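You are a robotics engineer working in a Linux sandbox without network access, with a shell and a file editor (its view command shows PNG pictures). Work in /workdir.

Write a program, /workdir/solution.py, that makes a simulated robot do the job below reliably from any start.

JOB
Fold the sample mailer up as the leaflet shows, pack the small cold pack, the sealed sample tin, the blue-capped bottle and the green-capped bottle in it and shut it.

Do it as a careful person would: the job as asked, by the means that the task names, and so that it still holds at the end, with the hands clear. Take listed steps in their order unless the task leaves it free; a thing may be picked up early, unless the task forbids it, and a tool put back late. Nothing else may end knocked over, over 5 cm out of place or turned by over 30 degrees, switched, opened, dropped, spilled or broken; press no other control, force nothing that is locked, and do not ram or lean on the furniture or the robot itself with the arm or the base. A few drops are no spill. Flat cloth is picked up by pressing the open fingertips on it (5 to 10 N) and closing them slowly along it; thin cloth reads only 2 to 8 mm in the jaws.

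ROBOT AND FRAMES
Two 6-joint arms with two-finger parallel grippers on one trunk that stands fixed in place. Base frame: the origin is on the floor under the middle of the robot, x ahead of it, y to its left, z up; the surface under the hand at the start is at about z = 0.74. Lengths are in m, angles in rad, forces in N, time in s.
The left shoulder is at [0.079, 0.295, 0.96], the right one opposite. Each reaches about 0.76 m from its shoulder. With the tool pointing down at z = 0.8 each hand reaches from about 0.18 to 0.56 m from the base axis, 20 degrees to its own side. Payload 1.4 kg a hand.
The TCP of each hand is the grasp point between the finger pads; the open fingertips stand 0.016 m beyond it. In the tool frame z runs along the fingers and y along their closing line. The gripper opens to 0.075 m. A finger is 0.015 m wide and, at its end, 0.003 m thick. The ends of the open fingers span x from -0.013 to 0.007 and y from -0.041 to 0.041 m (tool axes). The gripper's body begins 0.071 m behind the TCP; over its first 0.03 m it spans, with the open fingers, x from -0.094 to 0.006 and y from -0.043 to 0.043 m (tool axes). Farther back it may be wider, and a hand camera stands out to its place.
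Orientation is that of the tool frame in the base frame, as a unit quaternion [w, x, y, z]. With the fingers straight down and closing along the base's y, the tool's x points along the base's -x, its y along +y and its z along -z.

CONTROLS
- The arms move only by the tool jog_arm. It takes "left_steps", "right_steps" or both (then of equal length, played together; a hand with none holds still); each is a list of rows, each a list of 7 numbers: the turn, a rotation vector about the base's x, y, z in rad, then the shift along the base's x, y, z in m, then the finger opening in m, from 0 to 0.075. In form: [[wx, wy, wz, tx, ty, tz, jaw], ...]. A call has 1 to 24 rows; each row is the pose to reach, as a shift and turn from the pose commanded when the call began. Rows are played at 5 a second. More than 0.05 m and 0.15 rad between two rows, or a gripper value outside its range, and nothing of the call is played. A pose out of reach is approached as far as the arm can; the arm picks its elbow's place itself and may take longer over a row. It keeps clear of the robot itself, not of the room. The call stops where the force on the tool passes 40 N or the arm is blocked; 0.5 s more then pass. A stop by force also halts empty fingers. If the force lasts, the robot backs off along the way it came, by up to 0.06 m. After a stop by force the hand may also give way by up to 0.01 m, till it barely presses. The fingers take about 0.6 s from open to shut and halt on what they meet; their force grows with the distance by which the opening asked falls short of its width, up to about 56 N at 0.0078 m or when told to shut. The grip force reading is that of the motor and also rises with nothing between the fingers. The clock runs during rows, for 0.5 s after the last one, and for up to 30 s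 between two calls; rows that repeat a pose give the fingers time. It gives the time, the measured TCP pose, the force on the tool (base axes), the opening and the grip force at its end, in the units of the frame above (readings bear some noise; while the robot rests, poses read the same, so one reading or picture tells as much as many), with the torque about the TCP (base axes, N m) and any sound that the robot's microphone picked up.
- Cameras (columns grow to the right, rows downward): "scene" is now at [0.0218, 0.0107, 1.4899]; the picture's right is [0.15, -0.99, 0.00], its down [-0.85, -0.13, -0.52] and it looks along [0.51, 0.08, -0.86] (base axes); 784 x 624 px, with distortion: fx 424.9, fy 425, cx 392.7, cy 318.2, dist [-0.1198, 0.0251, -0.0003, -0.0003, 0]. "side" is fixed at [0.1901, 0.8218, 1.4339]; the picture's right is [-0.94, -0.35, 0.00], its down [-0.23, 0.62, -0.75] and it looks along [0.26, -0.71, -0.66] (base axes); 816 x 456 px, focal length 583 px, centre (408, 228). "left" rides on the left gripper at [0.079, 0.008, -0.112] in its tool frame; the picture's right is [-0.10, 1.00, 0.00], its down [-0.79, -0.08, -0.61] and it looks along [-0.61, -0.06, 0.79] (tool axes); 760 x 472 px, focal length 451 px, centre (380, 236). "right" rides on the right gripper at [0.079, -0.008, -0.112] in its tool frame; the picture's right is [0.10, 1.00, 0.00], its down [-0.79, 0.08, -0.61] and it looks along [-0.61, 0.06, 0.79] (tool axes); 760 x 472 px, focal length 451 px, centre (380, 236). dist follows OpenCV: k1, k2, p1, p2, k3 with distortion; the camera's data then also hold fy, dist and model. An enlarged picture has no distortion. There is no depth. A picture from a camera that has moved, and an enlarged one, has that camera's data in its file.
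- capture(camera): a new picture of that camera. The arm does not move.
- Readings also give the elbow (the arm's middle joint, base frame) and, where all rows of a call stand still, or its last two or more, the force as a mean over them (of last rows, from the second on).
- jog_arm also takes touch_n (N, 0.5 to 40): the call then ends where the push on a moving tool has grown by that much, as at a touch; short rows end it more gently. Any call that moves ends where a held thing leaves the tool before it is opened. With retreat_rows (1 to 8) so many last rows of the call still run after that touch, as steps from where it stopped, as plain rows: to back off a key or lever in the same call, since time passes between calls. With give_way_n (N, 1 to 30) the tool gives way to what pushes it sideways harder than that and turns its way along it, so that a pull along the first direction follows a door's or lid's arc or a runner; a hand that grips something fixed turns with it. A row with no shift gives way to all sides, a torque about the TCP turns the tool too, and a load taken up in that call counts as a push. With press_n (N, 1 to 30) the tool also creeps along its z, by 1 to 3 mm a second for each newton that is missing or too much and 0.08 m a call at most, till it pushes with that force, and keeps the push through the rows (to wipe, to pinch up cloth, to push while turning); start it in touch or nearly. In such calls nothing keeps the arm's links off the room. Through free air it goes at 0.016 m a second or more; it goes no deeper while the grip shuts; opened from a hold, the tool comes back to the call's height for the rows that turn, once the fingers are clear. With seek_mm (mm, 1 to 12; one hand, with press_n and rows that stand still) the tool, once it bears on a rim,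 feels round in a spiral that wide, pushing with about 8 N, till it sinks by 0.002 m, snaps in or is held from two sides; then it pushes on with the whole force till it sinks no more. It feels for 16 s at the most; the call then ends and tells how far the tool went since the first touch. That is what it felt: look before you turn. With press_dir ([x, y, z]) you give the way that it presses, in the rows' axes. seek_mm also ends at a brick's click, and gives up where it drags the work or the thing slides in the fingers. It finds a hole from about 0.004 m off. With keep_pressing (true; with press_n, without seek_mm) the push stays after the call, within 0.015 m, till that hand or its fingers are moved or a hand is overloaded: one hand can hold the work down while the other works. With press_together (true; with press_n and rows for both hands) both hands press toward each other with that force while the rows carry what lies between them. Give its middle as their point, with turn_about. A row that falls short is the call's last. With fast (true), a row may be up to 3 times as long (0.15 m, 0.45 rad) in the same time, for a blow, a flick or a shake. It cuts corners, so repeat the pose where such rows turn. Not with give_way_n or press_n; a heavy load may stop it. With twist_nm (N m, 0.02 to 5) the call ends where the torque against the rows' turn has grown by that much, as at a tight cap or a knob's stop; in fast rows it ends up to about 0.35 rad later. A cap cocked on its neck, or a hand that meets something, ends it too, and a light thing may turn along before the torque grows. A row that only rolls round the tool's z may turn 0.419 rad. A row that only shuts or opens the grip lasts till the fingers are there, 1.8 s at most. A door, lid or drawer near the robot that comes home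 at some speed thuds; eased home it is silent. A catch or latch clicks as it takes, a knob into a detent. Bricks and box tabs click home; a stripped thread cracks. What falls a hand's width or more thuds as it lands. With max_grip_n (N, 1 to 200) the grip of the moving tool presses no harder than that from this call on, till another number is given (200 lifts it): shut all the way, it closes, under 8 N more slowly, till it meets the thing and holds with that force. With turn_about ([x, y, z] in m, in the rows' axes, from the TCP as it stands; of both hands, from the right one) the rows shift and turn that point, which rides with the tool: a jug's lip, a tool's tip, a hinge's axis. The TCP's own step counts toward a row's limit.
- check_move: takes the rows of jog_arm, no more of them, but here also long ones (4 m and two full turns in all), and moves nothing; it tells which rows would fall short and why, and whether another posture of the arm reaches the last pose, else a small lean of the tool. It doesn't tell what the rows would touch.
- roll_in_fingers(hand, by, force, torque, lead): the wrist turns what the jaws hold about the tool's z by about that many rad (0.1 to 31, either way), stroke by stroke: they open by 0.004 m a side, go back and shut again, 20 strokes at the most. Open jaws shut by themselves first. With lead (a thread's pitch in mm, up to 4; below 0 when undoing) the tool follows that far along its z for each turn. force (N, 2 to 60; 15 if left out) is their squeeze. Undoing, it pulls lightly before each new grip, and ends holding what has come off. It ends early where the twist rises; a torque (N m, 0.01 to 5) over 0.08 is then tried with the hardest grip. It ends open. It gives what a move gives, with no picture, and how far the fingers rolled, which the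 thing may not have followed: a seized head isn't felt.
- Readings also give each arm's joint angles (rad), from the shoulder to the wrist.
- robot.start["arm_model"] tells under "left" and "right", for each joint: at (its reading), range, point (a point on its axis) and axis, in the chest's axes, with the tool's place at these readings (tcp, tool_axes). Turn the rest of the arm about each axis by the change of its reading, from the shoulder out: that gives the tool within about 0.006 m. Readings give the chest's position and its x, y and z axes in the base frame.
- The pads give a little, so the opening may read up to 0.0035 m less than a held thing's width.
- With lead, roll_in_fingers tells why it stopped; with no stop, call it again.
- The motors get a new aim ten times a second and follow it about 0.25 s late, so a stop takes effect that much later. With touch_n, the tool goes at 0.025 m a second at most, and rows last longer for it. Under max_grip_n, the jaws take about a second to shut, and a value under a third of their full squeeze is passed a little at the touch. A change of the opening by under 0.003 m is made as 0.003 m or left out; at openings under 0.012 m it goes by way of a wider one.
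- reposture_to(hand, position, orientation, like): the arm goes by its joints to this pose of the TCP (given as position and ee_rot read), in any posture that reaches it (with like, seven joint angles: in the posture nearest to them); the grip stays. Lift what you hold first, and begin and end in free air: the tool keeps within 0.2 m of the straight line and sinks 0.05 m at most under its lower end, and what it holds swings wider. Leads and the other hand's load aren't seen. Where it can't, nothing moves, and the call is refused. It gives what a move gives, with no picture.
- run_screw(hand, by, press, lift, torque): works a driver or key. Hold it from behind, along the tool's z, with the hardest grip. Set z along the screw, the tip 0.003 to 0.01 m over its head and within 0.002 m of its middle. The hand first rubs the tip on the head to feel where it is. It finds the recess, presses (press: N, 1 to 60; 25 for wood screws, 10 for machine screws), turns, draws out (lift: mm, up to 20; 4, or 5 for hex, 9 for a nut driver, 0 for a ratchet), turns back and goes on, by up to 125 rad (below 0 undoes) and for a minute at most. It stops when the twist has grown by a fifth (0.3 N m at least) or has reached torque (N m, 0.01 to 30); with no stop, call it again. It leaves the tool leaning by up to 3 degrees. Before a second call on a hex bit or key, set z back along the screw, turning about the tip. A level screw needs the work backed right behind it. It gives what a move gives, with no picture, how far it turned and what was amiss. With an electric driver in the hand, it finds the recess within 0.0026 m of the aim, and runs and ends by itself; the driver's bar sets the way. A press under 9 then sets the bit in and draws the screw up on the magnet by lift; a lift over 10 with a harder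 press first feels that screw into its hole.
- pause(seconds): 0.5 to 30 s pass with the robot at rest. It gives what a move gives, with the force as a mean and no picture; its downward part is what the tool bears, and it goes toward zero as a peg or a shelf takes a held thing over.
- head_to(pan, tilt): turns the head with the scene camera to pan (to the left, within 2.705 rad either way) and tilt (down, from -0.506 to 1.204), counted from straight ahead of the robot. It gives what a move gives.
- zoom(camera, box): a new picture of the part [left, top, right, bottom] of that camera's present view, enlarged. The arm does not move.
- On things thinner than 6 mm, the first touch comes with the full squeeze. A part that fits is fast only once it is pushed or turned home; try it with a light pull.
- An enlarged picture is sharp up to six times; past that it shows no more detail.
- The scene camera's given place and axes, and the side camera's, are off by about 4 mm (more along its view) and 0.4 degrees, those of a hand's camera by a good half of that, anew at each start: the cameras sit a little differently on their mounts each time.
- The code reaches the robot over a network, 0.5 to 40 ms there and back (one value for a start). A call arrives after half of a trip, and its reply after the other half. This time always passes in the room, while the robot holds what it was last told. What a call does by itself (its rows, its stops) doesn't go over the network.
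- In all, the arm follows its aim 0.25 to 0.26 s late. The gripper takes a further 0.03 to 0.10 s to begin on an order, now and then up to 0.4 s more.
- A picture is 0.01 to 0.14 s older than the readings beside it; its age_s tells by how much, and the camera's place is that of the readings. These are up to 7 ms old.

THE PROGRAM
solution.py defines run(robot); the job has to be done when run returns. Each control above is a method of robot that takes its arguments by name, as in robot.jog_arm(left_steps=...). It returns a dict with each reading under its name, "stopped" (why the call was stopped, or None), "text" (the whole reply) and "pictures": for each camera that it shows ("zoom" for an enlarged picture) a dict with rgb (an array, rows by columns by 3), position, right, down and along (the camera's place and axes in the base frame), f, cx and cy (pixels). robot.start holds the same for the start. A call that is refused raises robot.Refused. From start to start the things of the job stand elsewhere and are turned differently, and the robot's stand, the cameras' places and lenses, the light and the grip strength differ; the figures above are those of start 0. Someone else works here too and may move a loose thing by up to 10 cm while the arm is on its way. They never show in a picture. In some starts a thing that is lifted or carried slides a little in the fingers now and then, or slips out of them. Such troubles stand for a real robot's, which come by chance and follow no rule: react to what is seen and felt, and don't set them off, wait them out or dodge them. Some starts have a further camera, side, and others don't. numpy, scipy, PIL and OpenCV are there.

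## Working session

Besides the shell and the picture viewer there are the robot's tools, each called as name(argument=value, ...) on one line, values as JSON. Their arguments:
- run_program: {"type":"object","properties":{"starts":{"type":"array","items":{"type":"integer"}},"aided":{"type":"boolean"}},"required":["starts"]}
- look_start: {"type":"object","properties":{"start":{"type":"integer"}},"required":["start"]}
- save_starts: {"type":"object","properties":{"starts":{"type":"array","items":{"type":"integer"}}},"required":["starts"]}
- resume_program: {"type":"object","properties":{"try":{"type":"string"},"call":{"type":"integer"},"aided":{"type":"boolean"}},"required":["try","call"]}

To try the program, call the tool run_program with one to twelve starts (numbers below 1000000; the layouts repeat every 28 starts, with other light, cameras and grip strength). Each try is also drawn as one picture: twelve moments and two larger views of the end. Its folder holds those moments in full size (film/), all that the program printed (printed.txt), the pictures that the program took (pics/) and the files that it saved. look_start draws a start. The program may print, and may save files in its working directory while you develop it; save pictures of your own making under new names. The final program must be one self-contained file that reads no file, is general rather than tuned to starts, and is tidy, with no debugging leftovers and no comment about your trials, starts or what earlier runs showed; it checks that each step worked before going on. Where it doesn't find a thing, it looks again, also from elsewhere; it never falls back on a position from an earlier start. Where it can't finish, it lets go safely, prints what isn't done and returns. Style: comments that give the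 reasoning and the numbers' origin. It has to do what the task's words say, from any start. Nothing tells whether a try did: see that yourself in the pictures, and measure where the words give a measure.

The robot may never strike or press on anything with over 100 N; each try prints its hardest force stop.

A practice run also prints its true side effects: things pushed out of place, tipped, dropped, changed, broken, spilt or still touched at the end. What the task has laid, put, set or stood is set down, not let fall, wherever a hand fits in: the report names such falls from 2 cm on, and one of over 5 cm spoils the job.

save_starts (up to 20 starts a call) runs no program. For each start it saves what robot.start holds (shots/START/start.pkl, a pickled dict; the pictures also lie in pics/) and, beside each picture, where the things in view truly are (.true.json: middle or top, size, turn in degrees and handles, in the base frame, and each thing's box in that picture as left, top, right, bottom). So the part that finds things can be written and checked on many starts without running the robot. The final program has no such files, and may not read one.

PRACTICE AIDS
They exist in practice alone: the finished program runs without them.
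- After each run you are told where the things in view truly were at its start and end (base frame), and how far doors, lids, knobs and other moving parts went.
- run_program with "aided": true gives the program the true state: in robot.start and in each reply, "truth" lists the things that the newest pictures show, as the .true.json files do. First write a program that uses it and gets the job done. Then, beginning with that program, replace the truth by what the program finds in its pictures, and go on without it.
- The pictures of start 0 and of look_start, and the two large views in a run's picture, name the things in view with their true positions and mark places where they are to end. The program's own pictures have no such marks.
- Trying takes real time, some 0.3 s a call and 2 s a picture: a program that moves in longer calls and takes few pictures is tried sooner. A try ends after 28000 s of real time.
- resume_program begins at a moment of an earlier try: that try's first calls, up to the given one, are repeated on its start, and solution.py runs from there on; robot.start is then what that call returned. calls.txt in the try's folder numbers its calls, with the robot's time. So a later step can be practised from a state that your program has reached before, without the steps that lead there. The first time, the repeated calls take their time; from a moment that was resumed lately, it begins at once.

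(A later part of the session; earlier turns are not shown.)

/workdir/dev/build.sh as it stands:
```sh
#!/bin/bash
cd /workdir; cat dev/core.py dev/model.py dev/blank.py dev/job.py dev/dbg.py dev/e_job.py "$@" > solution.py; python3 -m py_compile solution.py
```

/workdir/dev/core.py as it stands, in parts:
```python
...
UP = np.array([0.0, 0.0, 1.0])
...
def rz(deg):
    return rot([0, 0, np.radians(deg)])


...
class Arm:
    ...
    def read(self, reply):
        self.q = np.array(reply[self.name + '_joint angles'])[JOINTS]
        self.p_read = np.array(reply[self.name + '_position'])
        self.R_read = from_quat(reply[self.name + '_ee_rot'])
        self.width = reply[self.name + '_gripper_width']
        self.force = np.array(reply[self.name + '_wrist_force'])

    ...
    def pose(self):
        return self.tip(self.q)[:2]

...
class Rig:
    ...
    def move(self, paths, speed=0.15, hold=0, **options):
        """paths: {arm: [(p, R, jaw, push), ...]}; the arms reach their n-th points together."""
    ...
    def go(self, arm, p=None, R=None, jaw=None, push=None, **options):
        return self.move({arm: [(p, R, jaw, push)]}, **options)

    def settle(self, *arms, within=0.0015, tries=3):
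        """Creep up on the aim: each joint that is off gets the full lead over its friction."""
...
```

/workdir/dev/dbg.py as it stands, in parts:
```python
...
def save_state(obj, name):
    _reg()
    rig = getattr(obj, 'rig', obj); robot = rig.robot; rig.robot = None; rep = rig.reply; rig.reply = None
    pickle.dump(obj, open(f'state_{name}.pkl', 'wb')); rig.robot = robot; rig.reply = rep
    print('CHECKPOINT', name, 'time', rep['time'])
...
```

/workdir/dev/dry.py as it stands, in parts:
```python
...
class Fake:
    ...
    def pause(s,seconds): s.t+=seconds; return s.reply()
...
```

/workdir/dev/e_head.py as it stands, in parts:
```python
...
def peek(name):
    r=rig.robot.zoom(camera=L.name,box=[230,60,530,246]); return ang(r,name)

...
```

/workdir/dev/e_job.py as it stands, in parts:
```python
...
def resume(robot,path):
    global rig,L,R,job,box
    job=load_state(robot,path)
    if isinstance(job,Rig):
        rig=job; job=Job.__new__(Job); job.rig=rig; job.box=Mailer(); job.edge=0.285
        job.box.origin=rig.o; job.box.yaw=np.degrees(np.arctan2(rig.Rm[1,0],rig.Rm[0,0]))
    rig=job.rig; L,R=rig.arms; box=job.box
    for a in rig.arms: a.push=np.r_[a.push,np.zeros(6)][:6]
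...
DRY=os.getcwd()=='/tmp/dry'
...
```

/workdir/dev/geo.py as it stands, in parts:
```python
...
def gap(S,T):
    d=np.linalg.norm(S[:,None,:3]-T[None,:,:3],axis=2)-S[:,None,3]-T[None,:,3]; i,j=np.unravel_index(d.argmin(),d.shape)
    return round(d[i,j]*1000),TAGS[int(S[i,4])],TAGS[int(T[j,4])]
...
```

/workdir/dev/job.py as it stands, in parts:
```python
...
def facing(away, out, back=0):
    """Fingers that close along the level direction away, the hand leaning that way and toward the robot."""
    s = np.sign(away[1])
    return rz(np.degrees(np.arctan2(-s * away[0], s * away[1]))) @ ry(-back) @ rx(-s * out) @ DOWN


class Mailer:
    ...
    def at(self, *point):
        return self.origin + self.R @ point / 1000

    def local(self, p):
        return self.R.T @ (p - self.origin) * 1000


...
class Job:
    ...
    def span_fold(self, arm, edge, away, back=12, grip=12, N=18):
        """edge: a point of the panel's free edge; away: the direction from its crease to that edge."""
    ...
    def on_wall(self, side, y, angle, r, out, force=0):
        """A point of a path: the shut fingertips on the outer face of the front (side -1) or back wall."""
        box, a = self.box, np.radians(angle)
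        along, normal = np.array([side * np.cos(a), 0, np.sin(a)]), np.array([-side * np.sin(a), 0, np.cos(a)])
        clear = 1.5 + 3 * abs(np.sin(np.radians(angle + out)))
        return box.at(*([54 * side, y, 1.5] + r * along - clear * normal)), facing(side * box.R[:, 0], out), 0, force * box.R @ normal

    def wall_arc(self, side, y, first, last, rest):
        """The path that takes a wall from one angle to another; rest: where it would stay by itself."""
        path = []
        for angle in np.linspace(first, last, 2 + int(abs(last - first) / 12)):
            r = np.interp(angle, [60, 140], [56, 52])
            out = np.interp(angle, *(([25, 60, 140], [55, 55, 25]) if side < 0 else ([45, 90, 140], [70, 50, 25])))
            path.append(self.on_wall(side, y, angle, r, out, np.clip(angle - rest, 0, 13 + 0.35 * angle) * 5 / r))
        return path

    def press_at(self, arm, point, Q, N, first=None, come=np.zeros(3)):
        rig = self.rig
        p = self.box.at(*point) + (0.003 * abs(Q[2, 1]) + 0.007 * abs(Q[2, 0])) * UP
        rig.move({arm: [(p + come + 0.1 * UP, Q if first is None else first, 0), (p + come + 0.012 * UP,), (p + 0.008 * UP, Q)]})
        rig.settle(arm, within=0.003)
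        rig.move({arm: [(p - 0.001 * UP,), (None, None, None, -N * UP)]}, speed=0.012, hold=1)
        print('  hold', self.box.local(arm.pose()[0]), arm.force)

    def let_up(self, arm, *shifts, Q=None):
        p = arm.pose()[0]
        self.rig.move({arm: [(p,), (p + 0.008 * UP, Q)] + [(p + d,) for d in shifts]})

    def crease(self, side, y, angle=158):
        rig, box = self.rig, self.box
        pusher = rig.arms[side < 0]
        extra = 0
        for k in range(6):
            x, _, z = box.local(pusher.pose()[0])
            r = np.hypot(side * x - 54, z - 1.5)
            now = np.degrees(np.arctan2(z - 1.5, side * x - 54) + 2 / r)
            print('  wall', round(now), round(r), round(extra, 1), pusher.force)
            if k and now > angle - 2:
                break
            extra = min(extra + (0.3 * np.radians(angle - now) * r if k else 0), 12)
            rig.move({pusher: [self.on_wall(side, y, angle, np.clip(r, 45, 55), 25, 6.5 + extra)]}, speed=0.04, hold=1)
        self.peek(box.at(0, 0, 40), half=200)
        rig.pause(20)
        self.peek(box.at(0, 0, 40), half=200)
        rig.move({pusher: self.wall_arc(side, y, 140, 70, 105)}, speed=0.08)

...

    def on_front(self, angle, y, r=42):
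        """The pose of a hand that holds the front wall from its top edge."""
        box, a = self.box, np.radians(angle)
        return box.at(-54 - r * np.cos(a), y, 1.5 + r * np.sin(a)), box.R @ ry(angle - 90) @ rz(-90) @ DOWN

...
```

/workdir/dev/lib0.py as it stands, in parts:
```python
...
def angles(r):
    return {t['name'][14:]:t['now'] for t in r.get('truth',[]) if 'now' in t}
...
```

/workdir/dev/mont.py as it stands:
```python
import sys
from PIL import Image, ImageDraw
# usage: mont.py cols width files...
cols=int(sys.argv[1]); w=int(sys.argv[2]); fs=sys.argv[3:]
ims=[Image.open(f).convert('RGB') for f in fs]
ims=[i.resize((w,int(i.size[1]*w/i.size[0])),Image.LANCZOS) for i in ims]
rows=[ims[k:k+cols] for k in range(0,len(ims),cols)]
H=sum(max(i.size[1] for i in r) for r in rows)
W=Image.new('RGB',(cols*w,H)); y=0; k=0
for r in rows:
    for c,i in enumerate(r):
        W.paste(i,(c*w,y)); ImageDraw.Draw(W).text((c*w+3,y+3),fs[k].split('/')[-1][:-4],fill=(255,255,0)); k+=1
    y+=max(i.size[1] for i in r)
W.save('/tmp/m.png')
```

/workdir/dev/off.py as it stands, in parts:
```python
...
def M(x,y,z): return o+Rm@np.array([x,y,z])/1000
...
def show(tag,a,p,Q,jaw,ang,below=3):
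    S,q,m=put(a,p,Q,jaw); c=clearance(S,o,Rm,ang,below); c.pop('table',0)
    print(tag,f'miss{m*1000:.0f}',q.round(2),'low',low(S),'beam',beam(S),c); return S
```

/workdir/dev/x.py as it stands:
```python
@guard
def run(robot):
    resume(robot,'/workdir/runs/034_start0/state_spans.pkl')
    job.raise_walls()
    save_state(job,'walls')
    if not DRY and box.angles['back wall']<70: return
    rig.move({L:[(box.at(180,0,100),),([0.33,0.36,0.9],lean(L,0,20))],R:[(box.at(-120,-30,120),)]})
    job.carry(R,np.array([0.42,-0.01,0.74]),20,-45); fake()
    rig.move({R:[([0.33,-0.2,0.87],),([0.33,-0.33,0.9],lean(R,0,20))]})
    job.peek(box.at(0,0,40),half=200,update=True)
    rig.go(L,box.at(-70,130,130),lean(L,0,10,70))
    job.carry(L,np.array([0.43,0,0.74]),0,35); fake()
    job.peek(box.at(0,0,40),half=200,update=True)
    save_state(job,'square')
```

View /workdir/runs/042_start0/film.png

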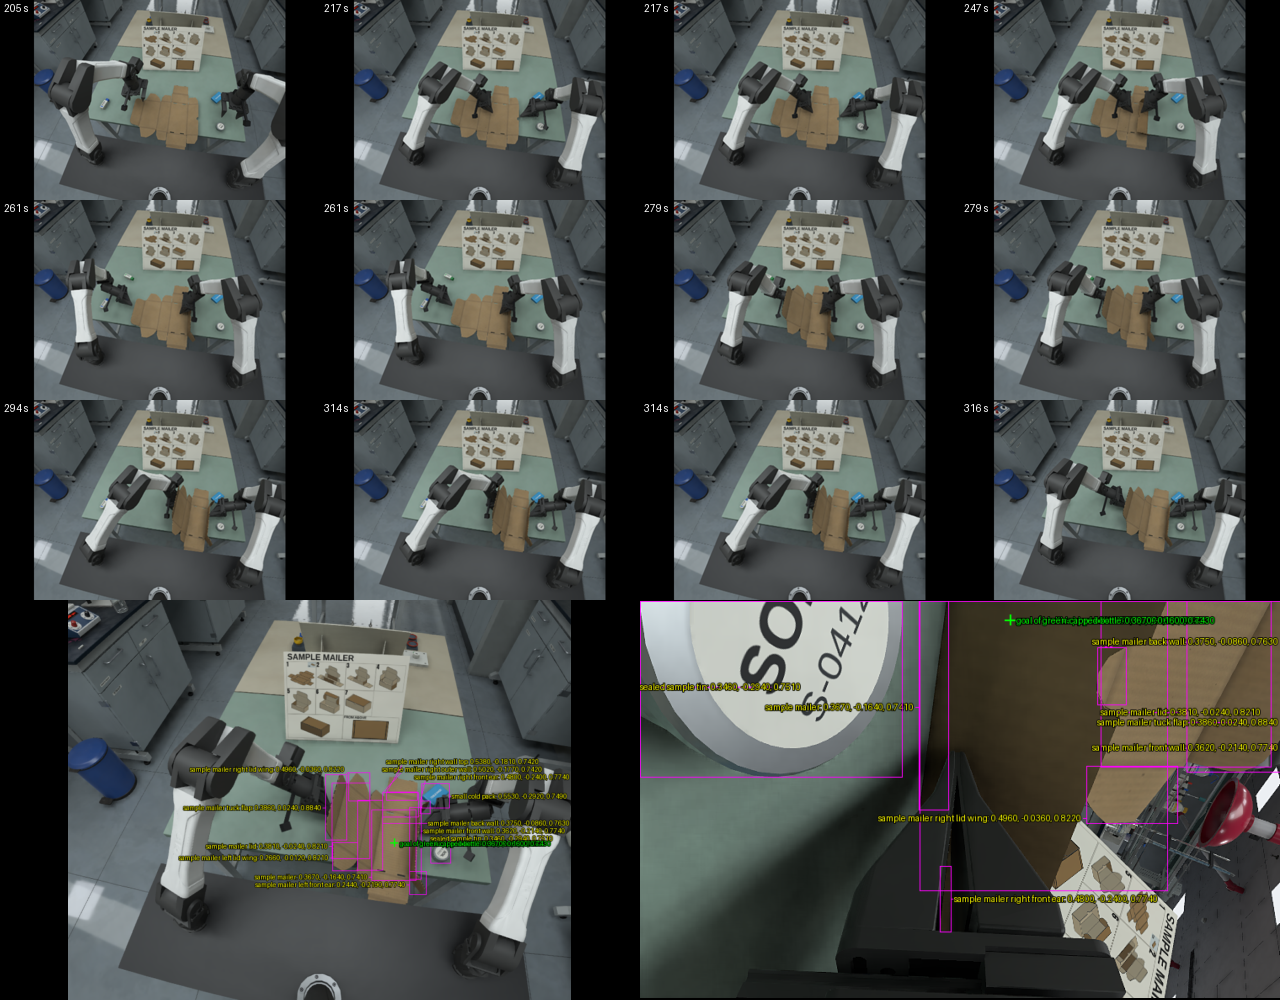

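```bash
cd /workdir; cat runs/042_start0/printed.txt | cut -c1-260; cat dev/blank.py dev/dbg.py dev/e_cal.py dev/geo.py dev/off.py
```

```text
  hold [ 36.5143 -26.6764  -0.2457] [-0.4  2.4 23.4]
  wall 135 49 0 [-2.5 -6.3  5.5]
  wall 144 46 0 [-4.  -6.9 12.1]
  wall 147 45 3.4 [-1.7 -5.3 14.2]
  wall 149 45 5.9 [-0.9 -4.5 15.9]
  wall 155 45 7.9 [-0.1 -2.9 14.1]
  wall 160 45 8.6 [-0.2 -3.7 13.1]
   truth  [0.373, -0.05, 0.741] y90.0 t0 FW=159 LFE=-71 RFE=-71 RLW=1
   truth  [0.373, -0.05, 0.741] y90.0 t0 FW=160 LFE=-76 RFE=-76 RLW=1
   truth  [0.373, -0.05, 0.741] y90.0 t0 FW=96 LFE=-43 RFE=-43 RLW=1 TF=26
  hold [ -6.3691 -29.6977   0.1749] [-1.9  1.1 22.4]
   truth  [0.373, -0.051, 0.741] y91.0 t0 BW=40 FW=86 LFE=-43 lid=1 RFE=-43 RLW=1 TF=27
   truth  [0.373, -0.052, 0.741] y91.0 t0 BW=44 FW=84 RFE=-43 RLW=1 TF=27
  hold [-60.5223 -30.1577   0.935 ] [-2.7 -0.6 12.5]
  wall 149 52 0 [-1.7  1.7  1.4]
  wall 178 46 0 [-3.   2.7  1.2]
   truth  [0.368, -0.163, 0.741] y84.0 t0 BW=56 FW=95 lid=2 RBE=1 RFE=-34 RLW=1 TF=27
   truth  [0.367, -0.164, 0.741] y84.0 t0 BW=56 FW=95 lid=2 RBE=1 RFE=-34 RLW=1 TF=27
   truth  [0.367, -0.164, 0.741] y84.0 t0 BW=42 FW=95 LFE=-43 lid=1 RFE=-34 RLW=1 TF=27
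CHECKPOINT walls time 316.4

# ---------------------------------------------------------------- the flat blank
OUTLINE = [
    [(-108.3, 0), (-109.8, 5.6), (-113.8, 9.6), (-119.3, 11.2), (-119.3, 100.2)],
    [(-117.1, 100.2), (-116, 124.8), (-101.6, 150), (-60.5, 150)],
    [(-55.6, 152), (-55.6, 168.7)], [(-51.9, 168.7), (-47.8, 237)],
    [(47.8, 237), (51.9, 168.7)], [(55.5, 168.7), (55.5, 152)],
    [(61.5, 150), (101.6, 150), (116, 124.8), (117.1, 100.2)],
    [(124.3, 103), (128.3, 112), (134.2, 120.8), (142.2, 129.8), (153, 139), (166.6, 148.3), (198.3, 148.3),
     (218.3, 93.3)],
    [(224.5, 87.7), (262, 87.7), (270, 86.2), (277.6, 81.4), (282.4, 74.2), (284, 65.8), (284, 0)],
    [(17, 94.5), (40, 94.5), (40, 99), (17, 99), (17, 94.5)],
    [(-40, 94.5), (-17, 94.5), (-17, 99), (-40, 99), (-40, 94.5)]]


def outline_samples(step=3.0):
    P, N = [], []
    for k, line in enumerate(OUTLINE):
        for a, b in zip(np.array(line[:-1], float), np.array(line[1:], float)):
            length = np.linalg.norm(b - a)
            d = (b - a) / length
            n = max(1, int((length - 2) / step))
            for t in (np.arange(n) + 0.5) / n:
                p = a + d * (1 + t * (length - 2))
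                for s in (1, -1):
                    P.append([p[0] / 1000, s * p[1] / 1000, BOARD])
                    N.append([-d[1], s * d[0], 0])
    return np.array(P), np.array(N)


EDGE_POINTS, EDGE_NORMALS = outline_samples()


def card_maps(rgb):
    """How card-coloured each pixel is (0 to 1), and where the robot's black parts hide the view."""
    f = cv2.GaussianBlur(rgb.astype(np.float32), (0, 0), 0.8)
    brown, light = f[..., 0] - 0.5 * (f[..., 1] + f[..., 2]), f.mean(2)
    card = brown > 0.6 * np.percentile(brown, 99)
    brown /= max(np.median(brown[card]), 1.0)
    box = np.ones((7, 7), np.uint8)
    dark = ((light < 0.5 * np.median(light[card])) & (brown < 0.3)).astype(np.uint8)
    return np.clip(brown, 0, 1), cv2.dilate(cv2.morphologyEx(dark, cv2.MORPH_OPEN, box), box).astype(np.float32)


def fit_camera(view, P, N, radii=(60, 40, 25, 12, 6, 4, 3)):
    """The camera pose at which the edge points P (outward normals N) lie on the card's edges."""
    card, dark = card_maps(view.rgb)
    c, R = view.c, view.R
    for r in np.repeat(radii, 2):
        uv = view.project(P, c, R)
        along = view.project(P + 1e-3 * np.cross([0, 0, 1], N), c, R) - uv
        n = unit(np.c_[along[:, 1], -along[:, 0]] + 1e-9)
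        n *= np.sign((n * (view.project(P + 1e-3 * N, c, R) - uv)).sum(1))[:, None]
        ds = max(0.5, r / 20)
        s = np.arange(-r - 2 * ds, r + 2.1 * ds, ds)
        line = uv[:, None] + s[None, :, None] * n[:, None]
        g, hidden = view.sample(card, line), view.sample(dark, line, 1) > 0
        cross = (g[:, :-1] >= 0.5) & (g[:, 1:] < 0.5) & ~hidden[:, :-1] & ~hidden[:, 1:]
        at = s[:-1] + ds * (g[:, :-1] - 0.5) / np.maximum(g[:, :-1] - g[:, 1:], 1e-6)
        ok = cross.any(1) & ((P - c) @ R[:, 2] > 0.03)
        y = at[np.arange(len(P)), np.argmin(np.where(cross, np.abs(at), 1e9), 1)][ok]
        J = np.stack([((view.project(P[ok], c + e[:3], rot(e[3:]) @ R) - uv[ok]) * n[ok]).sum(1) / 1e-5
                      for e in 1e-5 * np.eye(6)], 1)
        w = np.ones(len(y))
        for _ in range(5):
            H = J.T @ (J * w[:, None])
            x = np.linalg.solve(H + r * r * np.diag([1e3] * 3 + [10.0] * 3), J.T @ (w * y))
            w = 1 / (1 + ((y - J @ x) / (r / 5)) ** 2) ** 2
        c, R = c + x[:3], rot(x[3:]) @ R
    seen = ~hidden.any(1)
    return c, R, H, int((np.abs(y) < 1.5).sum()), int(seen.sum())


def sight(rig, arm, origin, Rm):
    rig.pause()
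    view = View(rig.robot.capture(camera=arm.name)['pictures'][arm.name])
    mount = arm.mount(view)
    view.c, view.R = arm.camera(mount, arm.q)
    c, R, H, good, seen = fit_camera(view, origin + EDGE_POINTS @ Rm.T, EDGE_NORMALS @ Rm.T)
    print('sight', arm.name, good, seen, ((c - view.c) * 1000).round(1), np.degrees(rotvec(R @ view.R.T)).round(1))
    if good < 80 or good < 0.7 * seen:
        return False
    # The model's own scatter (0.6 mm, 0.002 rad at the hand) comes on top of the fit's.
    cov = 10 * np.linalg.inv(H + np.eye(6)) + np.diag([0.0006 ** 2] * 3 + [0.002 ** 2] * 3)
    arm.sights.append((arm.q.copy(), mount, c, R, np.linalg.cholesky(np.linalg.inv(cov)).T))
    return True

import pickle, os, glob
np.set_printoptions(precision=4, suppress=True, linewidth=200)
def save_state(obj, name):
    _reg()
    rig = getattr(obj, 'rig', obj); robot = rig.robot; rig.robot = None; rep = rig.reply; rig.reply = None
    pickle.dump(obj, open(f'state_{name}.pkl', 'wb')); rig.robot = robot; rig.reply = rep
    print('CHECKPOINT', name, 'time', rep['time'])
def load_state(robot, path):
    _reg()
    obj = pickle.load(open(path, 'rb')); rig = getattr(obj, 'rig', obj); rig.robot = robot; rig.reply = robot.start
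    return obj
def zoom_at(robot, cam, view, P, half):
    u, v = view.project(P); H, W = view.rgb.shape[:2]; a = half; b = half * H / W
    u = np.clip(u, a, W - a); v = np.clip(v, b, H - b)
    return robot.zoom(camera=cam, box=[int(u - a), int(v - b), int(u + a), int(v + b)])
def short(n): return ''.join(w[0] for w in n[14:].split()).upper() if n[14:] not in ('lid',) else 'lid'
def tr(r):
    t = r.get('truth', []); m = [x for x in t if x['name'] == 'sample mailer']
    return (f"{m[0]['centre']} y{m[0]['yaw'] + 90} t{m[0]['tilt']} " if m else '') + ' '.join(f"{short(x['name'])}={x['now']:.0f}" for x in sorted(t, key=lambda x: x['name']) if 'now' in x and abs(x['now']) > 0.6)
import sys, types
def _reg():
    m = types.ModuleType('devmod'); m.__dict__.update(globals()); sys.modules['devmod'] = m
    for v in list(globals().values()):
        if isinstance(v, type) and v.__module__ in ('<run_path>', 'devmod'): v.__module__ = 'devmod'
def run(robot):
    rig=Rig(robot); L,R=rig.arms
    t=[t for t in robot.start['truth'] if t['name']=='sample mailer'][0]
    o=np.array([*t['centre'][:2],0.74]); Rm=rz(t['yaw']+90)
    rig.scene=View(robot.start['pictures']['scene']); rig.sidev=View(robot.start['pictures']['side']); rig.o=o; rig.Rm=Rm
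    for a in rig.arms: rig.reposture(a,np.array([0.3,0.4*a.side,0.96]),DOWN)
    for a in rig.arms:
        s=a.side
        for k,(x,y,z,roll,pitch,yaw) in enumerate([(-.03,.12,.10,0,-15,20),(-.04,.06,.07,35,-10,0),(0,.12,.07,40,0,60),(.02,.04,.08,10,-35,40),(-.07,.0,.07,0,0,-20),(-.06,.1,.07,0,-30,90),(0.02,.1,.06,20,-40,-10)]):
            rig.go(a,o+[x,y*s,z],rx(-s*roll)@ry(pitch)@rz(-s*yaw)@DOWN,0.0,speed=0.2)
            e=(a.pose()[0]-a.aim[0])*1000; rig.settle(a); print('err',e.round(1),((a.pose()[0]-a.aim[0])*1000).round(1),(a.bias*1000).round(0))
            if sight(rig,a,o,Rm): res=a.calibrate()
        print(res.round(1),(a.cal*1000).round(1))
        rig.go(a,[0.33,0.36*s,0.9],DOWN,speed=0.2)
    save_state(rig,'cal')
# offline clearance model and drawing (dev only)
import pickle
def _line(a,b,n): return [np.array(a,float)+(np.array(b,float)-a)*t for t in np.linspace(0,1,n)]
def hand_spheres(jaw):
    """tool frame about the shut tips, mm: x,y,z,r,tag (0 tip, 1 finger, 2 body, 3 camera)"""
    S=[]
    for s in (1,-1):
        for h in (1.5,6,12,18,25,32,40,48,56,63,70,77):
            t=3+0.12*h if h<25 else min(24,6+0.4*(h-25)); w=6+h if h<=56 else min(97,62+(h-56)*2.5)
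            r=min(t/2,4)
            for x in np.linspace(6-r,-w+r,int((w+6)/9)+2):
                for y in {r,t-r}: S.append([x,s*(jaw*500+y),-h,r,0 if h<20 else 1])
    for x in np.linspace(-87,-4,7):
        for y in np.linspace(-31,31,5): S.append([x,y,-91,12,2])
    for h in range(110,200,15): S.append([-44,0,-h,29,2])
    S.append([-82,0,-115,15,2])
    for x in range(-10,70,10): S.append([x,0,-138,6,3])
    S.append([85,0,-138,20,3])
    return np.array(S)
def arm_spheres(a,q,jaw):
    p,R,axes,pts=a.chain(q); tip=p+R@TIP
    S=hand_spheres(jaw); out=np.c_[tip+S[:,:3]@R.T/1000,S[:,3]/1000,S[:,4]]
    ex=[]
    for d in (0.0,0.015,0.028): ex.append([*(pts[4]+d*axes[4]),0.034,4])
    for P in _line(pts[3],pts[4]+0.0*axes[4],5): ex.append([*P,0.034,4])
    for d in (-0.015,0.015): ex.append([*(pts[3]+d*axes[3]),0.036,4])
    for P in _line(pts[3],pts[2],9)[1:]: ex.append([*P,0.04,5])
    out=np.r_[out,ex]
    # carry over to the calibrated pose
    pt,Rt,_=a.tip(q); out[:,:3]=(out[:,:3]-tip)@(Rt@R.T).T+pt
    return out
def poly_dist(P,poly):
    """P in the flat blank's frame (mm) to the panel's mid-plane polygon"""
    A=np.array(poly,float); B=np.roll(A,-1,0); d=B-A
    t=np.clip(((P[:,None,:2]-A)*d).sum(2)/(d*d).sum(1),0,1)
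    e=np.linalg.norm(P[:,None,:2]-A-t[...,None]*d,axis=2).min(1)
    c=((A[:,1]>P[:,1:2])!=(B[:,1]>P[:,1:2]))&(P[:,0:1]<A[:,0]+d[:,0]*(P[:,1:2]-A[:,1])/np.where(d[:,1]==0,1e-9,d[:,1]))
    e[c.sum(1)%2==1]=0
    return np.hypot(e,P[:,2]-1.5)-1.5
TAGS=['tip','finger','body','cam','wrist','forearm']
def clearance(S,o,Rm,angles,below=8):
    P=(S[:,:3]-o)@Rm*1000; out={}
    for n,(Q,t) in panel_frames(angles).items():
        d=poly_dist((P-t)@Q,PANELS[n][3])-S[:,3]*1000; k=d.argmin()
        if d[k]<below: out[n]=(round(d[k]),TAGS[int(S[k,4])])
    m=S[:,4]>0; z=P[m,2]-S[m,3]*1000
    if z.min()<30 and S[m][z.argmin(),4]>1: out['table']=(round(z.min()),TAGS[int(S[m][z.argmin(),4])])
    return out
def gap(S,T):
    d=np.linalg.norm(S[:,None,:3]-T[None,:,:3],axis=2)-S[:,None,3]-T[None,:,3]; i,j=np.unravel_index(d.argmin(),d.shape)
    return round(d[i,j]*1000),TAGS[int(S[i,4])],TAGS[int(T[j,4])]
def draw(Ss,o,Rm,angles,size=380,scale=0.75,title=''):
    ims=[]
    for V in (np.array([[0,-1,0],[-1,0,0],[0,0,-1.]]),np.array([[0,-1,0],[0,0,-1],[1,0,0.]]),np.array([[-1,0,0],[0,0,-1],[0,-1,0.]])):
        im=np.full((size,size,3),255,np.uint8); items=[]; c=np.array([20,0,110])
        uv=lambda P: ((P-c)@V[:2].T*scale+size/2).astype(np.int32)
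        for n,(Q,t) in panel_frames(angles).items():
            P=np.array([[*p,1.5] for p in PANELS[n][3]])@Q.T+t; items.append((P.mean(0)@V[2],'p',uv(P)))
        for k,S in enumerate(Ss):
            P=(S[:,:3]-o)@Rm*1000
            for p,r,g in zip(P,S[:,3],S[:,4]): items.append((p@V[2],'s',(uv(p),max(1,int(r*1000*scale)),(200-25*int(g),120,60) if k==0 else (60,120,200-25*int(g)))))
        for _,kind,d in sorted(items,key=lambda x:-x[0]):
            if kind=='p': cv2.fillPoly(im,[d],(140,190,225))
            else: cv2.circle(im,tuple(map(int,d[0])),d[1],d[2],-1)
        for _,kind,d in items:
            if kind=='p': cv2.polylines(im,[d],True,(0,0,0),1)
        ims.append(im)
    im=np.hstack(ims); cv2.putText(im,title,(4,14),0,0.45,(0,0,200)); return im
def offline(start=0):
    s=pickle.load(open(f'/workdir/shots/{start}/start.pkl','rb')); return [Arm(n,s) for n in SIDE]
def beam(S):
    d=np.hypot(np.maximum(S[:,0]-0.153,0),np.maximum(np.abs(S[:,2]-0.862)-0.031,0))-S[:,3]; return round(d.min()*1000)
import numpy as np
np.set_printoptions(precision=2,suppress=True,linewidth=200)
for f in ('core','model','geo'): exec(open(f'/workdir/dev/{f}.py').read())
L,R=offline()
o=np.array([0.37,0,0.74]); Rm=np.eye(3)
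def M(x,y,z): return o+Rm@np.array([x,y,z])/1000
def H(a,yaw=0,out=0,back=0): return Rm@ry(-back)@rx(-a.side*out)@rz(-a.side*yaw)@DOWN
def put(a,p,Q,jaw=0):
    best=min((a.solve(p,Q,np.array(q0)) for q0 in (a.q_aim,[0.7*a.side,0.7,1.7,0.3,1.57,0],)),key=lambda x:x[1]); a.q_aim=best[0]
    return arm_spheres(a,best[0],jaw),best[0],best[1]
def pushed(a,q,f,jaw): return arm_spheres(a,q+a.tip(q)[2][:3].T@np.array(f,float)/STIFFNESS,jaw)
def on(panel,ang,pt,Q=np.eye(3)):
    Rp,t=panel_frames(ang)[panel]; return M(*(Rp@np.array(pt,float)+t)),Rm@Rp@Q
def low(S):
    m=S[:,4]>1; z=S[m,2]-S[m,3]-0.74; k=z.argmin(); return round(z[k]*1000),TAGS[int(S[m][k,4])]
def show(tag,a,p,Q,jaw,ang,below=3):
    S,q,m=put(a,p,Q,jaw); c=clearance(S,o,Rm,ang,below); c.pop('table',0)
    print(tag,f'miss{m*1000:.0f}',q.round(2),'low',low(S),'beam',beam(S),c); return S
```

```bash
cd /workdir; cat runs/042_start0/calls.txt | tail -32 | cut -c1-200; python3 dev/mont.py 2 640 runs/042_start0/pics/187_zoom.png runs/042_start0/pics/191_zoom.png runs/042_start0/pics/198_zoom.png runs/042_start0/pics/203_zoom.png
```

```text
133 222.6 s jog_arm
134 223.7 s jog_arm
135 224.7 s jog_arm
136 225.6 s jog_arm
137 226.5 s jog_arm
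138 226.5 s zoom
139 247.1 s pause
140 247.1 s zoom
141 249.6 s jog_arm
142 252.4 s jog_arm
143 254.8 s jog_arm
144 254.8 s zoom
145 257.1 s jog_arm
146 260.1 s jog_arm
147 261.2 s jog_arm
148 266.7 s jog_arm
149 272.0 s jog_arm
150 273.9 s jog_arm
151 273.9 s zoom
152 278.7 s jog_arm
153 282.1 s jog_arm
154 282.1 s zoom
155 285.3 s jog_arm
156 287.6 s jog_arm
157 289.9 s jog_arm
158 292.3 s jog_arm
159 293.6 s jog_arm
160 293.6 s zoom
161 314.2 s pause
162 314.2 s zoom
163 316.4 s jog_arm
164 316.4 s zoom
```

View /tmp/m.png

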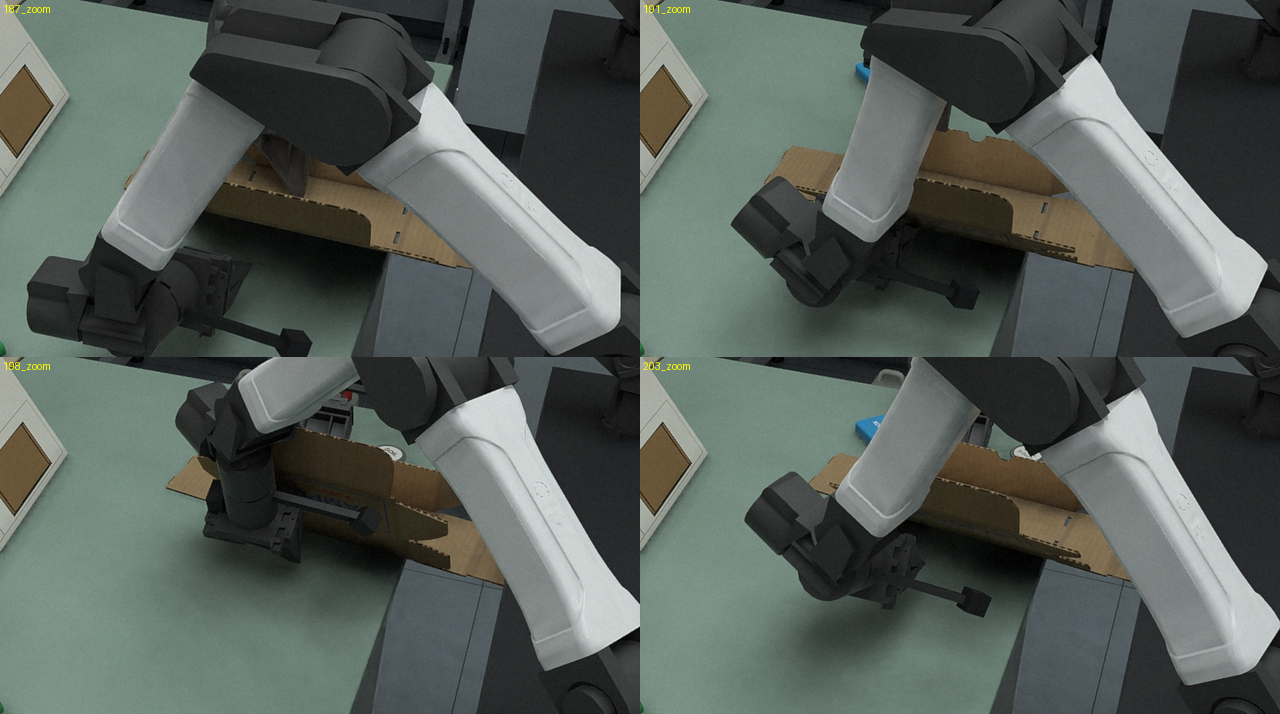

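```bash
cd /workdir; python3 - <<'E'
import re
s=open('dev/job.py').read()
a=s.index("    def crease(self"); b=s.index("    def on_front(")
new='''    def crease(self, side, y, angle, seconds):
        rig, box = self.rig, self.box
        pusher = rig.arms[side < 0]
        Q, need = pusher.aim[1], (13 + 0.35 * angle) * 5 / 52
        extra = 0
        for k in range(6):
            x, _, z = box.local(pusher.pose()[0])
            r = np.hypot(side * x - 54, z - 1.5)
            now = np.degrees(np.arctan2(z - 1.5, side * x - 54) + 2 / r)
            print('  wall', round(now), round(r), round(extra, 1), pusher.force)
            if k and now > angle - 2:
                break
            extra = min(extra + (0.25 * np.radians(angle - now) * r if k else 0), 12)
            p, _, _, push = self.on_wall(side, y, angle, np.clip(r, 48, 55), 25, need + extra)
            rig.move({pusher: [(p, Q, 0, push)]}, speed=0.04, hold=1)
        self.peek(box.at(0, 0, 40), half=200)
        rig.pause(seconds)
        rest = 0.667 * (angle - 12)
        rig.move({pusher: self.wall_arc(side, y, angle - 8, rest - 20, rest + 10)}, speed=0.08)

    def raise_walls(self, y=-30):
        rig, box = self.rig, self.box
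        L, R = rig.arms
        X = box.R[:, 0]
        self.press_at(L, (32, y, 3), facing(X, 40), 20)
        rig.move({R: [(box.at(-132, y, 60), facing(-X, 55), 0), (box.at(-132, y, 15),)]})
        rig.settle(R)
        rig.move({R: [(box.at(-112, y, 13),)] + self.wall_arc(-1, y, 25, 140, 18)}, speed=0.06)
        self.crease(-1, y, 152, 25)
        self.let_up(L, 0.08 * UP)
        rig.move({R: [(box.at(-90, y, 120), facing(-X, 10))], L: [(box.at(295, y, 80), facing(X, 58))]})
        self.peek(box.at(0, 0, 40), half=200, update=True)
        self.press_at(R, (0, y, 3), facing(-X, 25), 20, first=facing(-X, 10))
        rig.go(L, box.at(295, y, 15))
        rig.settle(L)
        swing = [self.on_wall(1, y, a, np.interp(a, [14, 108], [200, 208]), np.interp(a, [44, 108], [60, 45]), 1) for a in np.linspace(14, 108, 10)]
        back = [self.on_wall(1, y, a, 205, out) for a, out in ((85, 52), (70, 58), (55, 64), (40, 68))]
        rig.move({L: [(box.at(260, y, 12),)] + swing + swing[-1:] * 5 + back + [(box.at(190, y, 60), facing(X, 70))]}, speed=0.09)
        self.peek(box.at(0, 0, 40), half=200, update=True)
        rig.move({L: [(box.at(130, y, 36),)] + self.wall_arc(1, y, 40, 104, 42)}, speed=0.06)
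        self.crease(1, y, 110, 15)
        self.let_up(R, 0.1 * UP, Q=facing(-X, 10))
        self.peek(box.at(0, 0, 40), half=200, update=True)
        self.press_at(R, (-59, y, 0), facing(-X, 60), 10, come=-0.03 * X)
        rig.move({L: self.wall_arc(1, y, 55, 138, 62)}, speed=0.06)
        self.crease(1, y, 146, 25)
        self.let_up(R, 0.01 * (UP - X), 0.06 * (UP - X))
        self.peek(box.at(0, 0, 40), half=200, update=True)

'''
open('dev/job.py','w').write(s[:a]+new+s[b:])
E
dev/build.sh dev/x.py; ANG=80 python3 dev/dry.py | grep -v "wall\|truth" | tail -20
```

```text
  hold [ 96.2826   6.7456 -83.4122] [0 0 0]
  hold [-49.3215   4.0602 -61.3467] [0 0 0]
  hold [-77.3681 -24.303  -43.7904] [0 0 0]
  pinch 0.0
  pinch 0.0
dry time 180 calls 62
```

resume_program(try="runs/034_start0", call=125, aided=true)

```text
start 0: the program ran to its end; ended at 343 s after 42 calls; force stops 0; side effects: none; picture: runs/043_start0/film.png
truly, at the start (base frame, m): sample mailer middle [0.434, 0.024, 0.741], turned -102.0 degrees; small cold pack middle [0.553, -0.292, 0.749], turned -42.0 degrees; sample mailer inside top [0.438, 0.023, 0.743], turned -102.0 degrees; sealed sample tin middle [0.346, -0.294, 0.751], turned 144.0 degrees; blue-capped bottle middle [0.389, 0.423, 0.753], turned -12.0 degrees; green-capped bottle middle [0.626, 0.329, 0.753], turned -111.0 degrees; sample mailer right front ear middle [0.324, -0.079, 0.741], turned to -0.0 degrees (shut 90.0, open 0.0); sample mailer left front ear middle [0.377, 0.163, 0.741], turned to -0.0 degrees (shut 90.0, open 0.0); sample mailer right outer wall middle [0.405, -0.109, 0.741], turned to -0.0 degrees (shut 90.0, open 0.0); sample mailer right wall top middle [0.397, -0.144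, 0.741], turned to 0.0 degrees (shut 90.0, open 0.0); sample mailer right inner wall middle [0.39, -0.179, 0.741], turned to 0.0 degrees (shut 90.0, open 0.0); sample mailer front wall middle [0.35, 0.042, 0.741], turned to 0.0 degrees (shut 90.0, open 0.0); sample mailer left wall top middle [0.47, 0.192, 0.741], turned to 0.0 degrees (shut 90.0, open 0.0); sample mailer left outer wall middle [0.463, 0.157, 0.741], turned to -0.0 degrees (shut 90.0, open 0.0); sample mailer left inner wall middle [0.478, 0.226, 0.741], turned to 0.0 degrees (shut 90.0, open 0.0); sample mailer right back ear middle [0.49, -0.115, 0.741], turned to 0.0 degrees (shut 90.0, open 0.0)
truly, at the end (base frame, m): sample mailer middle [0.371, -0.066, 0.741], turned -4.0 degrees; small cold pack middle [0.553, -0.292, 0.749], turned -42.0 degrees; sample mailer inside top [0.372, -0.062, 0.743], turned -4.0 degrees; sealed sample tin middle [0.346, -0.294, 0.751], turned 144.0 degrees; blue-capped bottle middle [0.389, 0.423, 0.753], turned -12.0 degrees; green-capped bottle middle [0.626, 0.329, 0.753], turned -111.0 degrees; sample mailer lid middle [0.379, 0.051, 0.841], turned to -0.6 degrees (shut 90.0, open 0.0); sample mailer back wall middle [0.376, 0.005, 0.769], turned to 57.7 degrees (shut 90.0, open 0.0); sample mailer front wall middle [0.368, -0.119, 0.774], turned to 92.3 degrees (shut 90.0, open 0.0); sample mailer right front ear middle [0.487, -0.139, 0.773], turned to -29.5 degrees (shut 90.0, open 0.0); sample mailer right lid wing middle [0.495, 0.043, 0.841], turned to 1.2 degrees (shut 90.0, open 0.0); sample mailer right back ear middle [0.5, -0.004, 0.768], turned to 1.3 degrees (shut 90.0, open 0.0); sample mailer tuck flap middle [0.381, 0.082, 0.913], turned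 to 26.8 degrees (shut 90.0, open 0.0); sample mailer left lid wing middle [0.264, 0.059, 0.841], turned to 0.3 degrees (shut 90.0, open 0.0); sample mailer left back ear middle [0.253, 0.013, 0.768], turned to 0.3 degrees (shut 90.0, open 0.0); sample mailer right outer wall middle [0.507, -0.075, 0.742], turned to 0.4 degrees (shut 90.0, open 0.0)
truly, parts that move: sample mailer right front ear turns from 90 (shut) to 0 (open) degrees: -0 at the start, -66.8 to -0 on the way, -29.5 at the end; sample mailer left front ear turns from 90 (shut) to 0 (open) degrees: -0 at the start, -66.8 to -0 on the way, -37.1 at the end; sample mailer right outer wall turns from 90 (shut) to 0 (open) degrees: -0 at the start, -0.9 to 0.4 on the way, 0.4 at the end; sample mailer right wall top turns from 90 (shut) to 0 (open) degrees: 0 at the start, 0 to 0.1 on the way, 0.1 at the end; sample mailer right inner wall turns from 90 (shut) to 0 (open) degrees: 0 at the start, 0 to 0 on the way, 0 at the end; sample mailer front wall turns from 90 (shut) to 0 (open) degrees: 0 at the start, 0 to 157.6 on the way, 92.3 at the end; sample mailer left wall top turns from 90 (shut) to 0 (open) degrees: 0 at the start, 0 to 0 on the way, 0 at the end; sample mailer left outer wall turns from 90 (shut) to 0 (open) degrees: -0 at the start, -4 to -0 on the way, -4 at the end
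  hold [ 36.5143 -26.6764  -0.2457] [-0.4  2.4 23.4]
  wall 135 50 0 [-3.4 -6.1  5. ]
  wall 141 49 0 [-2.5 -5.9  8.9]
  wall 143 48 2.4 [-1.5 -5.  11. ]
  wall 146 48 4.3 [ 0.6 -4.4 12.1]
  wall 147 48 5.6 [-1.9 -5.6 12.8]
  wall 148 48 6.6 [-1.1 -6.8 14.1]
   truth  [0.373, -0.05, 0.741] y90.0 t0 FW=149 LFE=-34 RFE=-34 RLW=1
   truth  [0.373, -0.05, 0.742] y90.0 t0 FW=94 LFE=-37 RFE=-37 RLW=1 TF=26
  hold [ -6.9854 -30.0757   1.017 ] [-2.5  0.9 22.3]
   truth  [0.373, -0.05, 0.741] y91.0 t0 BW=40 FW=84 LFE=-37 lid=1 RFE=-37 RLW=1 TF=27
  wall 106 56 0 [1.1 5.1 1. ]
  wall 113 56 0 [-2.   4.4  1.8]
   truth  [0.373, -0.05, 0.741] y91.0 t0 BW=109 FW=84 RFE=-37 RLW=1 TF=27
   truth  [0.373, -0.052, 0.741] y91.0 t0 BW=59 FW=83 RFE=-37 RLW=1 TF=27
  hold [-60.29   -29.6551   1.4298] [-2.8 -1.7 12.4]
  wall 147 49 0 [-4.   5.3  1.9]
  wall 161 41 0 [-2.5  3.1  2.2]
   truth  [0.371, -0.07, 0.78] y90.0 t40 BW=64 FW=92 LFE=-37 LOW=-3 RBE=3 RFE=-30
   truth  [0.371, -0.066, 0.741] y86.0 t0 BW=58 FW=92 RBE=1 RFE=-30 RLW=1 TF=27
CHECKPOINT walls time 343.2
```

```bash
cd /workdir
python3 - <<'E'
s=open('dev/job.py').read()
a=s.index("    def raise_walls(self"); b=s.index("    def on_front(")
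new='''    def raise_back(self, y=-30):
        rig, box = self.rig, self.box
        L, R = rig.arms
        X = box.R[:, 0]
        rig.move({L: [(box.at(295, y, 80), facing(X, 58), 0)]})
        self.press_at(R, (-28, y, 3), facing(-X, 56), 20)
        rig.go(L, box.at(295, y, 15))
        rig.settle(L)
        swing = [self.on_wall(1, y, a, np.interp(a, [14, 108], [200, 208]), np.interp(a, [44, 108], [60, 45]), 1) for a in np.linspace(14, 116, 10)]
        back = [self.on_wall(1, y, a, 205, out) for a, out in ((85, 52), (70, 58), (55, 64), (40, 68))]
        rig.move({L: [(box.at(260, y, 12),)] + swing + swing[-1:] * 5 + back + [(box.at(190, y, 60), facing(X, 70))]}, speed=0.09)
        self.peek(box.at(0, 0, 40), half=200, update=True)
        rig.move({L: [(box.at(130, y, 36),)] + self.wall_arc(1, y, 40, 136, 42)}, speed=0.06)
        self.crease(1, y, 143, 25)
        self.let_up(R, 0.1 * UP - 0.05 * X)
        self.peek(box.at(0, 0, 40), half=200, update=True)

    def raise_front(self, y=-30):
        rig, box = self.rig, self.box
        L, R = rig.arms
        X = box.R[:, 0]
        rig.move({L: [(box.at(160, y, 120), facing(X, 40)), (box.at(160, y, 260), facing(X, 10, 20)), (box.at(10, y, 250), facing(X, 0, 20)), (box.at(10, y, 110), facing(X, 0))]})
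        self.span_fold(R, (-119.3, y - 15), (-1, 0))
        rig.move({R: [(box.at(-132, y, 60), facing(-X, 55), 0)]})
        self.press_at(L, (18, y, 3), facing(X, 0), 20)
        rig.go(R, box.at(-132, y, 15))
        rig.settle(R)
        rig.move({R: [(box.at(-112, y, 13),)] + self.wall_arc(-1, y, 25, 138, 18)}, speed=0.06)
        self.crease(-1, y, 143, 25)
        self.let_up(L, 0.1 * UP - 0.01 * X)
        self.peek(box.at(0, 0, 40), half=200, update=True)

'''
s=s[:a]+new+s[b:]
s=s.replace("out = np.interp(angle, *(([25, 60, 140], [55, 55, 25]) if side < 0 else ([45, 90, 140], [70, 50, 25])))","out = np.interp(angle, *(([25, 60, 140], [55, 55, 48]) if side < 0 else ([45, 90, 140], [70, 50, 25])))")
open('dev/job.py','w').write(s)
E
cat > dev/x.py <<'E'
@guard
def run(robot):
    resume(robot,'/workdir/runs/034_start0/state_spans.pkl')
    job.raise_back()
    save_state(job,'back')
    if not DRY and box.angles['back wall']<70: return
    job.raise_front()
    save_state(job,'walls')
E
dev/build.sh dev/x.py; ANG=80 python3 dev/dry.py | grep -v "wall\|truth" | tail -20
cat > /tmp/t.py <<'E'
exec(open('/workdir/dev/off.py').read()); exec(open('/workdir/dev/job.py').read())
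o=np.array([0.373,-0.05,0.74]); Rm=rz(90); X=Rm[:,0]
ang={'back wall':143,'flap':26,'left back ear':-20,'right back ear':-20}
S=show('R hold',R,M(-28,-30,5),facing(-X,56),0,ang,12)
ang={'back wall':85,'flap':26,'front wall':143}
for x,z,o_,b in ((160,120,40,0),(160,260,10,20),(85,255,5,20),(10,250,0,20),(10,180,0,10),(10,110,0,0),(18,3,0,0)):
    S=show(f'L {x} {z}',L,M(x,-30,z),facing(X,o_,b),0,ang,12)
T=show('R',R,M(-13,-30,33),facing(-X,48),0,ang,12); print(gap(S,T))
E
python3 /tmp/t.py
```

```text
  top 0.0
  DRY call 27: gap (-40, 'body', 'forearm') beam 132 miss 0.000 [546, 294]
  DRY call 28: gap (-51, 'body', 'wrist') beam 132 miss 0.000 [622, 547]
  DRY call 29: gap (12, 'wrist', 'wrist') beam 136 miss 0.000 [622, 530]
  span 0.0  DRY call 36: gap (-46, 'body', 'wrist') beam 115 miss 0.000 [622, 542]
  top 0.0
  DRY call 37: gap (-40, 'body', 'forearm') beam 132 miss 0.000 [546, 294]
  DRY call 38: gap (-51, 'body', 'wrist') beam 132 miss 0.000 [622, 547]
  DRY call 39: gap (11, 'wrist', 'wrist') beam 136 miss 0.000 [622, 530]
  span 0.0  DRY call 46: gap (-46, 'body', 'wrist') beam 115 miss 0.000 [622, 542]
  top 0.0
  DRY call 47: gap (-40, 'body', 'forearm') beam 132 miss 0.000 [546, 294]
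  DRY call 48: gap (-51, 'body', 'wrist') beam 132 miss 0.000 [622, 547]
  DRY call 49: gap (11, 'wrist', 'wrist') beam 136 miss 0.000 [622, 530]
  span 0.0  DRY call 56: gap (-46, 'body', 'wrist') beam 115 miss 0.000 [622, 542]
  top 0.0
  DRY call 57: gap (-40, 'body', 'forearm') beam 132 miss 0.000 [546, 294]
  DRY call 58: gap (-51, 'body', 'wrist') beam 132 miss 0.000 [622, 547]
FAILED a flat panel could not be lifted
dry time 130 calls 58
R hold miss0 [0.18 0.9  1.86 0.12 0.62 0.32] low (18, 'body') beam 145 {'base': (0, 'tip'), 'front wall': (11, 'tip'), 'lid': (7, 'body'), 'flap': (-2, 'body'), 'right wing': (7, 'body')}
L 160 120 miss0 [0.19 0.55 1.73 0.71 0.89 0.24] low (158, 'body') beam 160 {}
L 160 260 miss0 [0.46 0.24 1.43 1.08 1.56 0.43] low (329, 'body') beam 220 {}
L 85 255 miss0 [0.66 0.46 1.14 1.21 1.71 0.62] low (327, 'body') beam 217 {}
L 10 250 miss4 [0.81 0.9  0.4  1.48 1.82 0.78] low (324, 'body') beam 199 {}
L 10 180 miss1 [0.76 0.97 0.56 1.48 1.69 0.76] low (258, 'body') beam 184 {}
L 10 110 miss2 [0.72 1.21 0.39 1.48 1.57 0.72] low (186, 'body') beam 153 {'flap': (7, 'body')}
L 18 3 miss0 [0.71 1.19 0.86 1.09 1.57 0.71] low (82, 'body') beam 145 {'base': (0, 'tip'), 'front wall': (7, 'finger'), 'lid': (0, 'body'), 'flap': (-1, 'forearm'), 'right wing': (0, 'body')}
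R miss0 [0.26 0.78 1.84 0.25 0.77 0.37] low (59, 'body') beam 145 {'front wall': (-1, 'tip')}
(18, 'body', 'finger')
```

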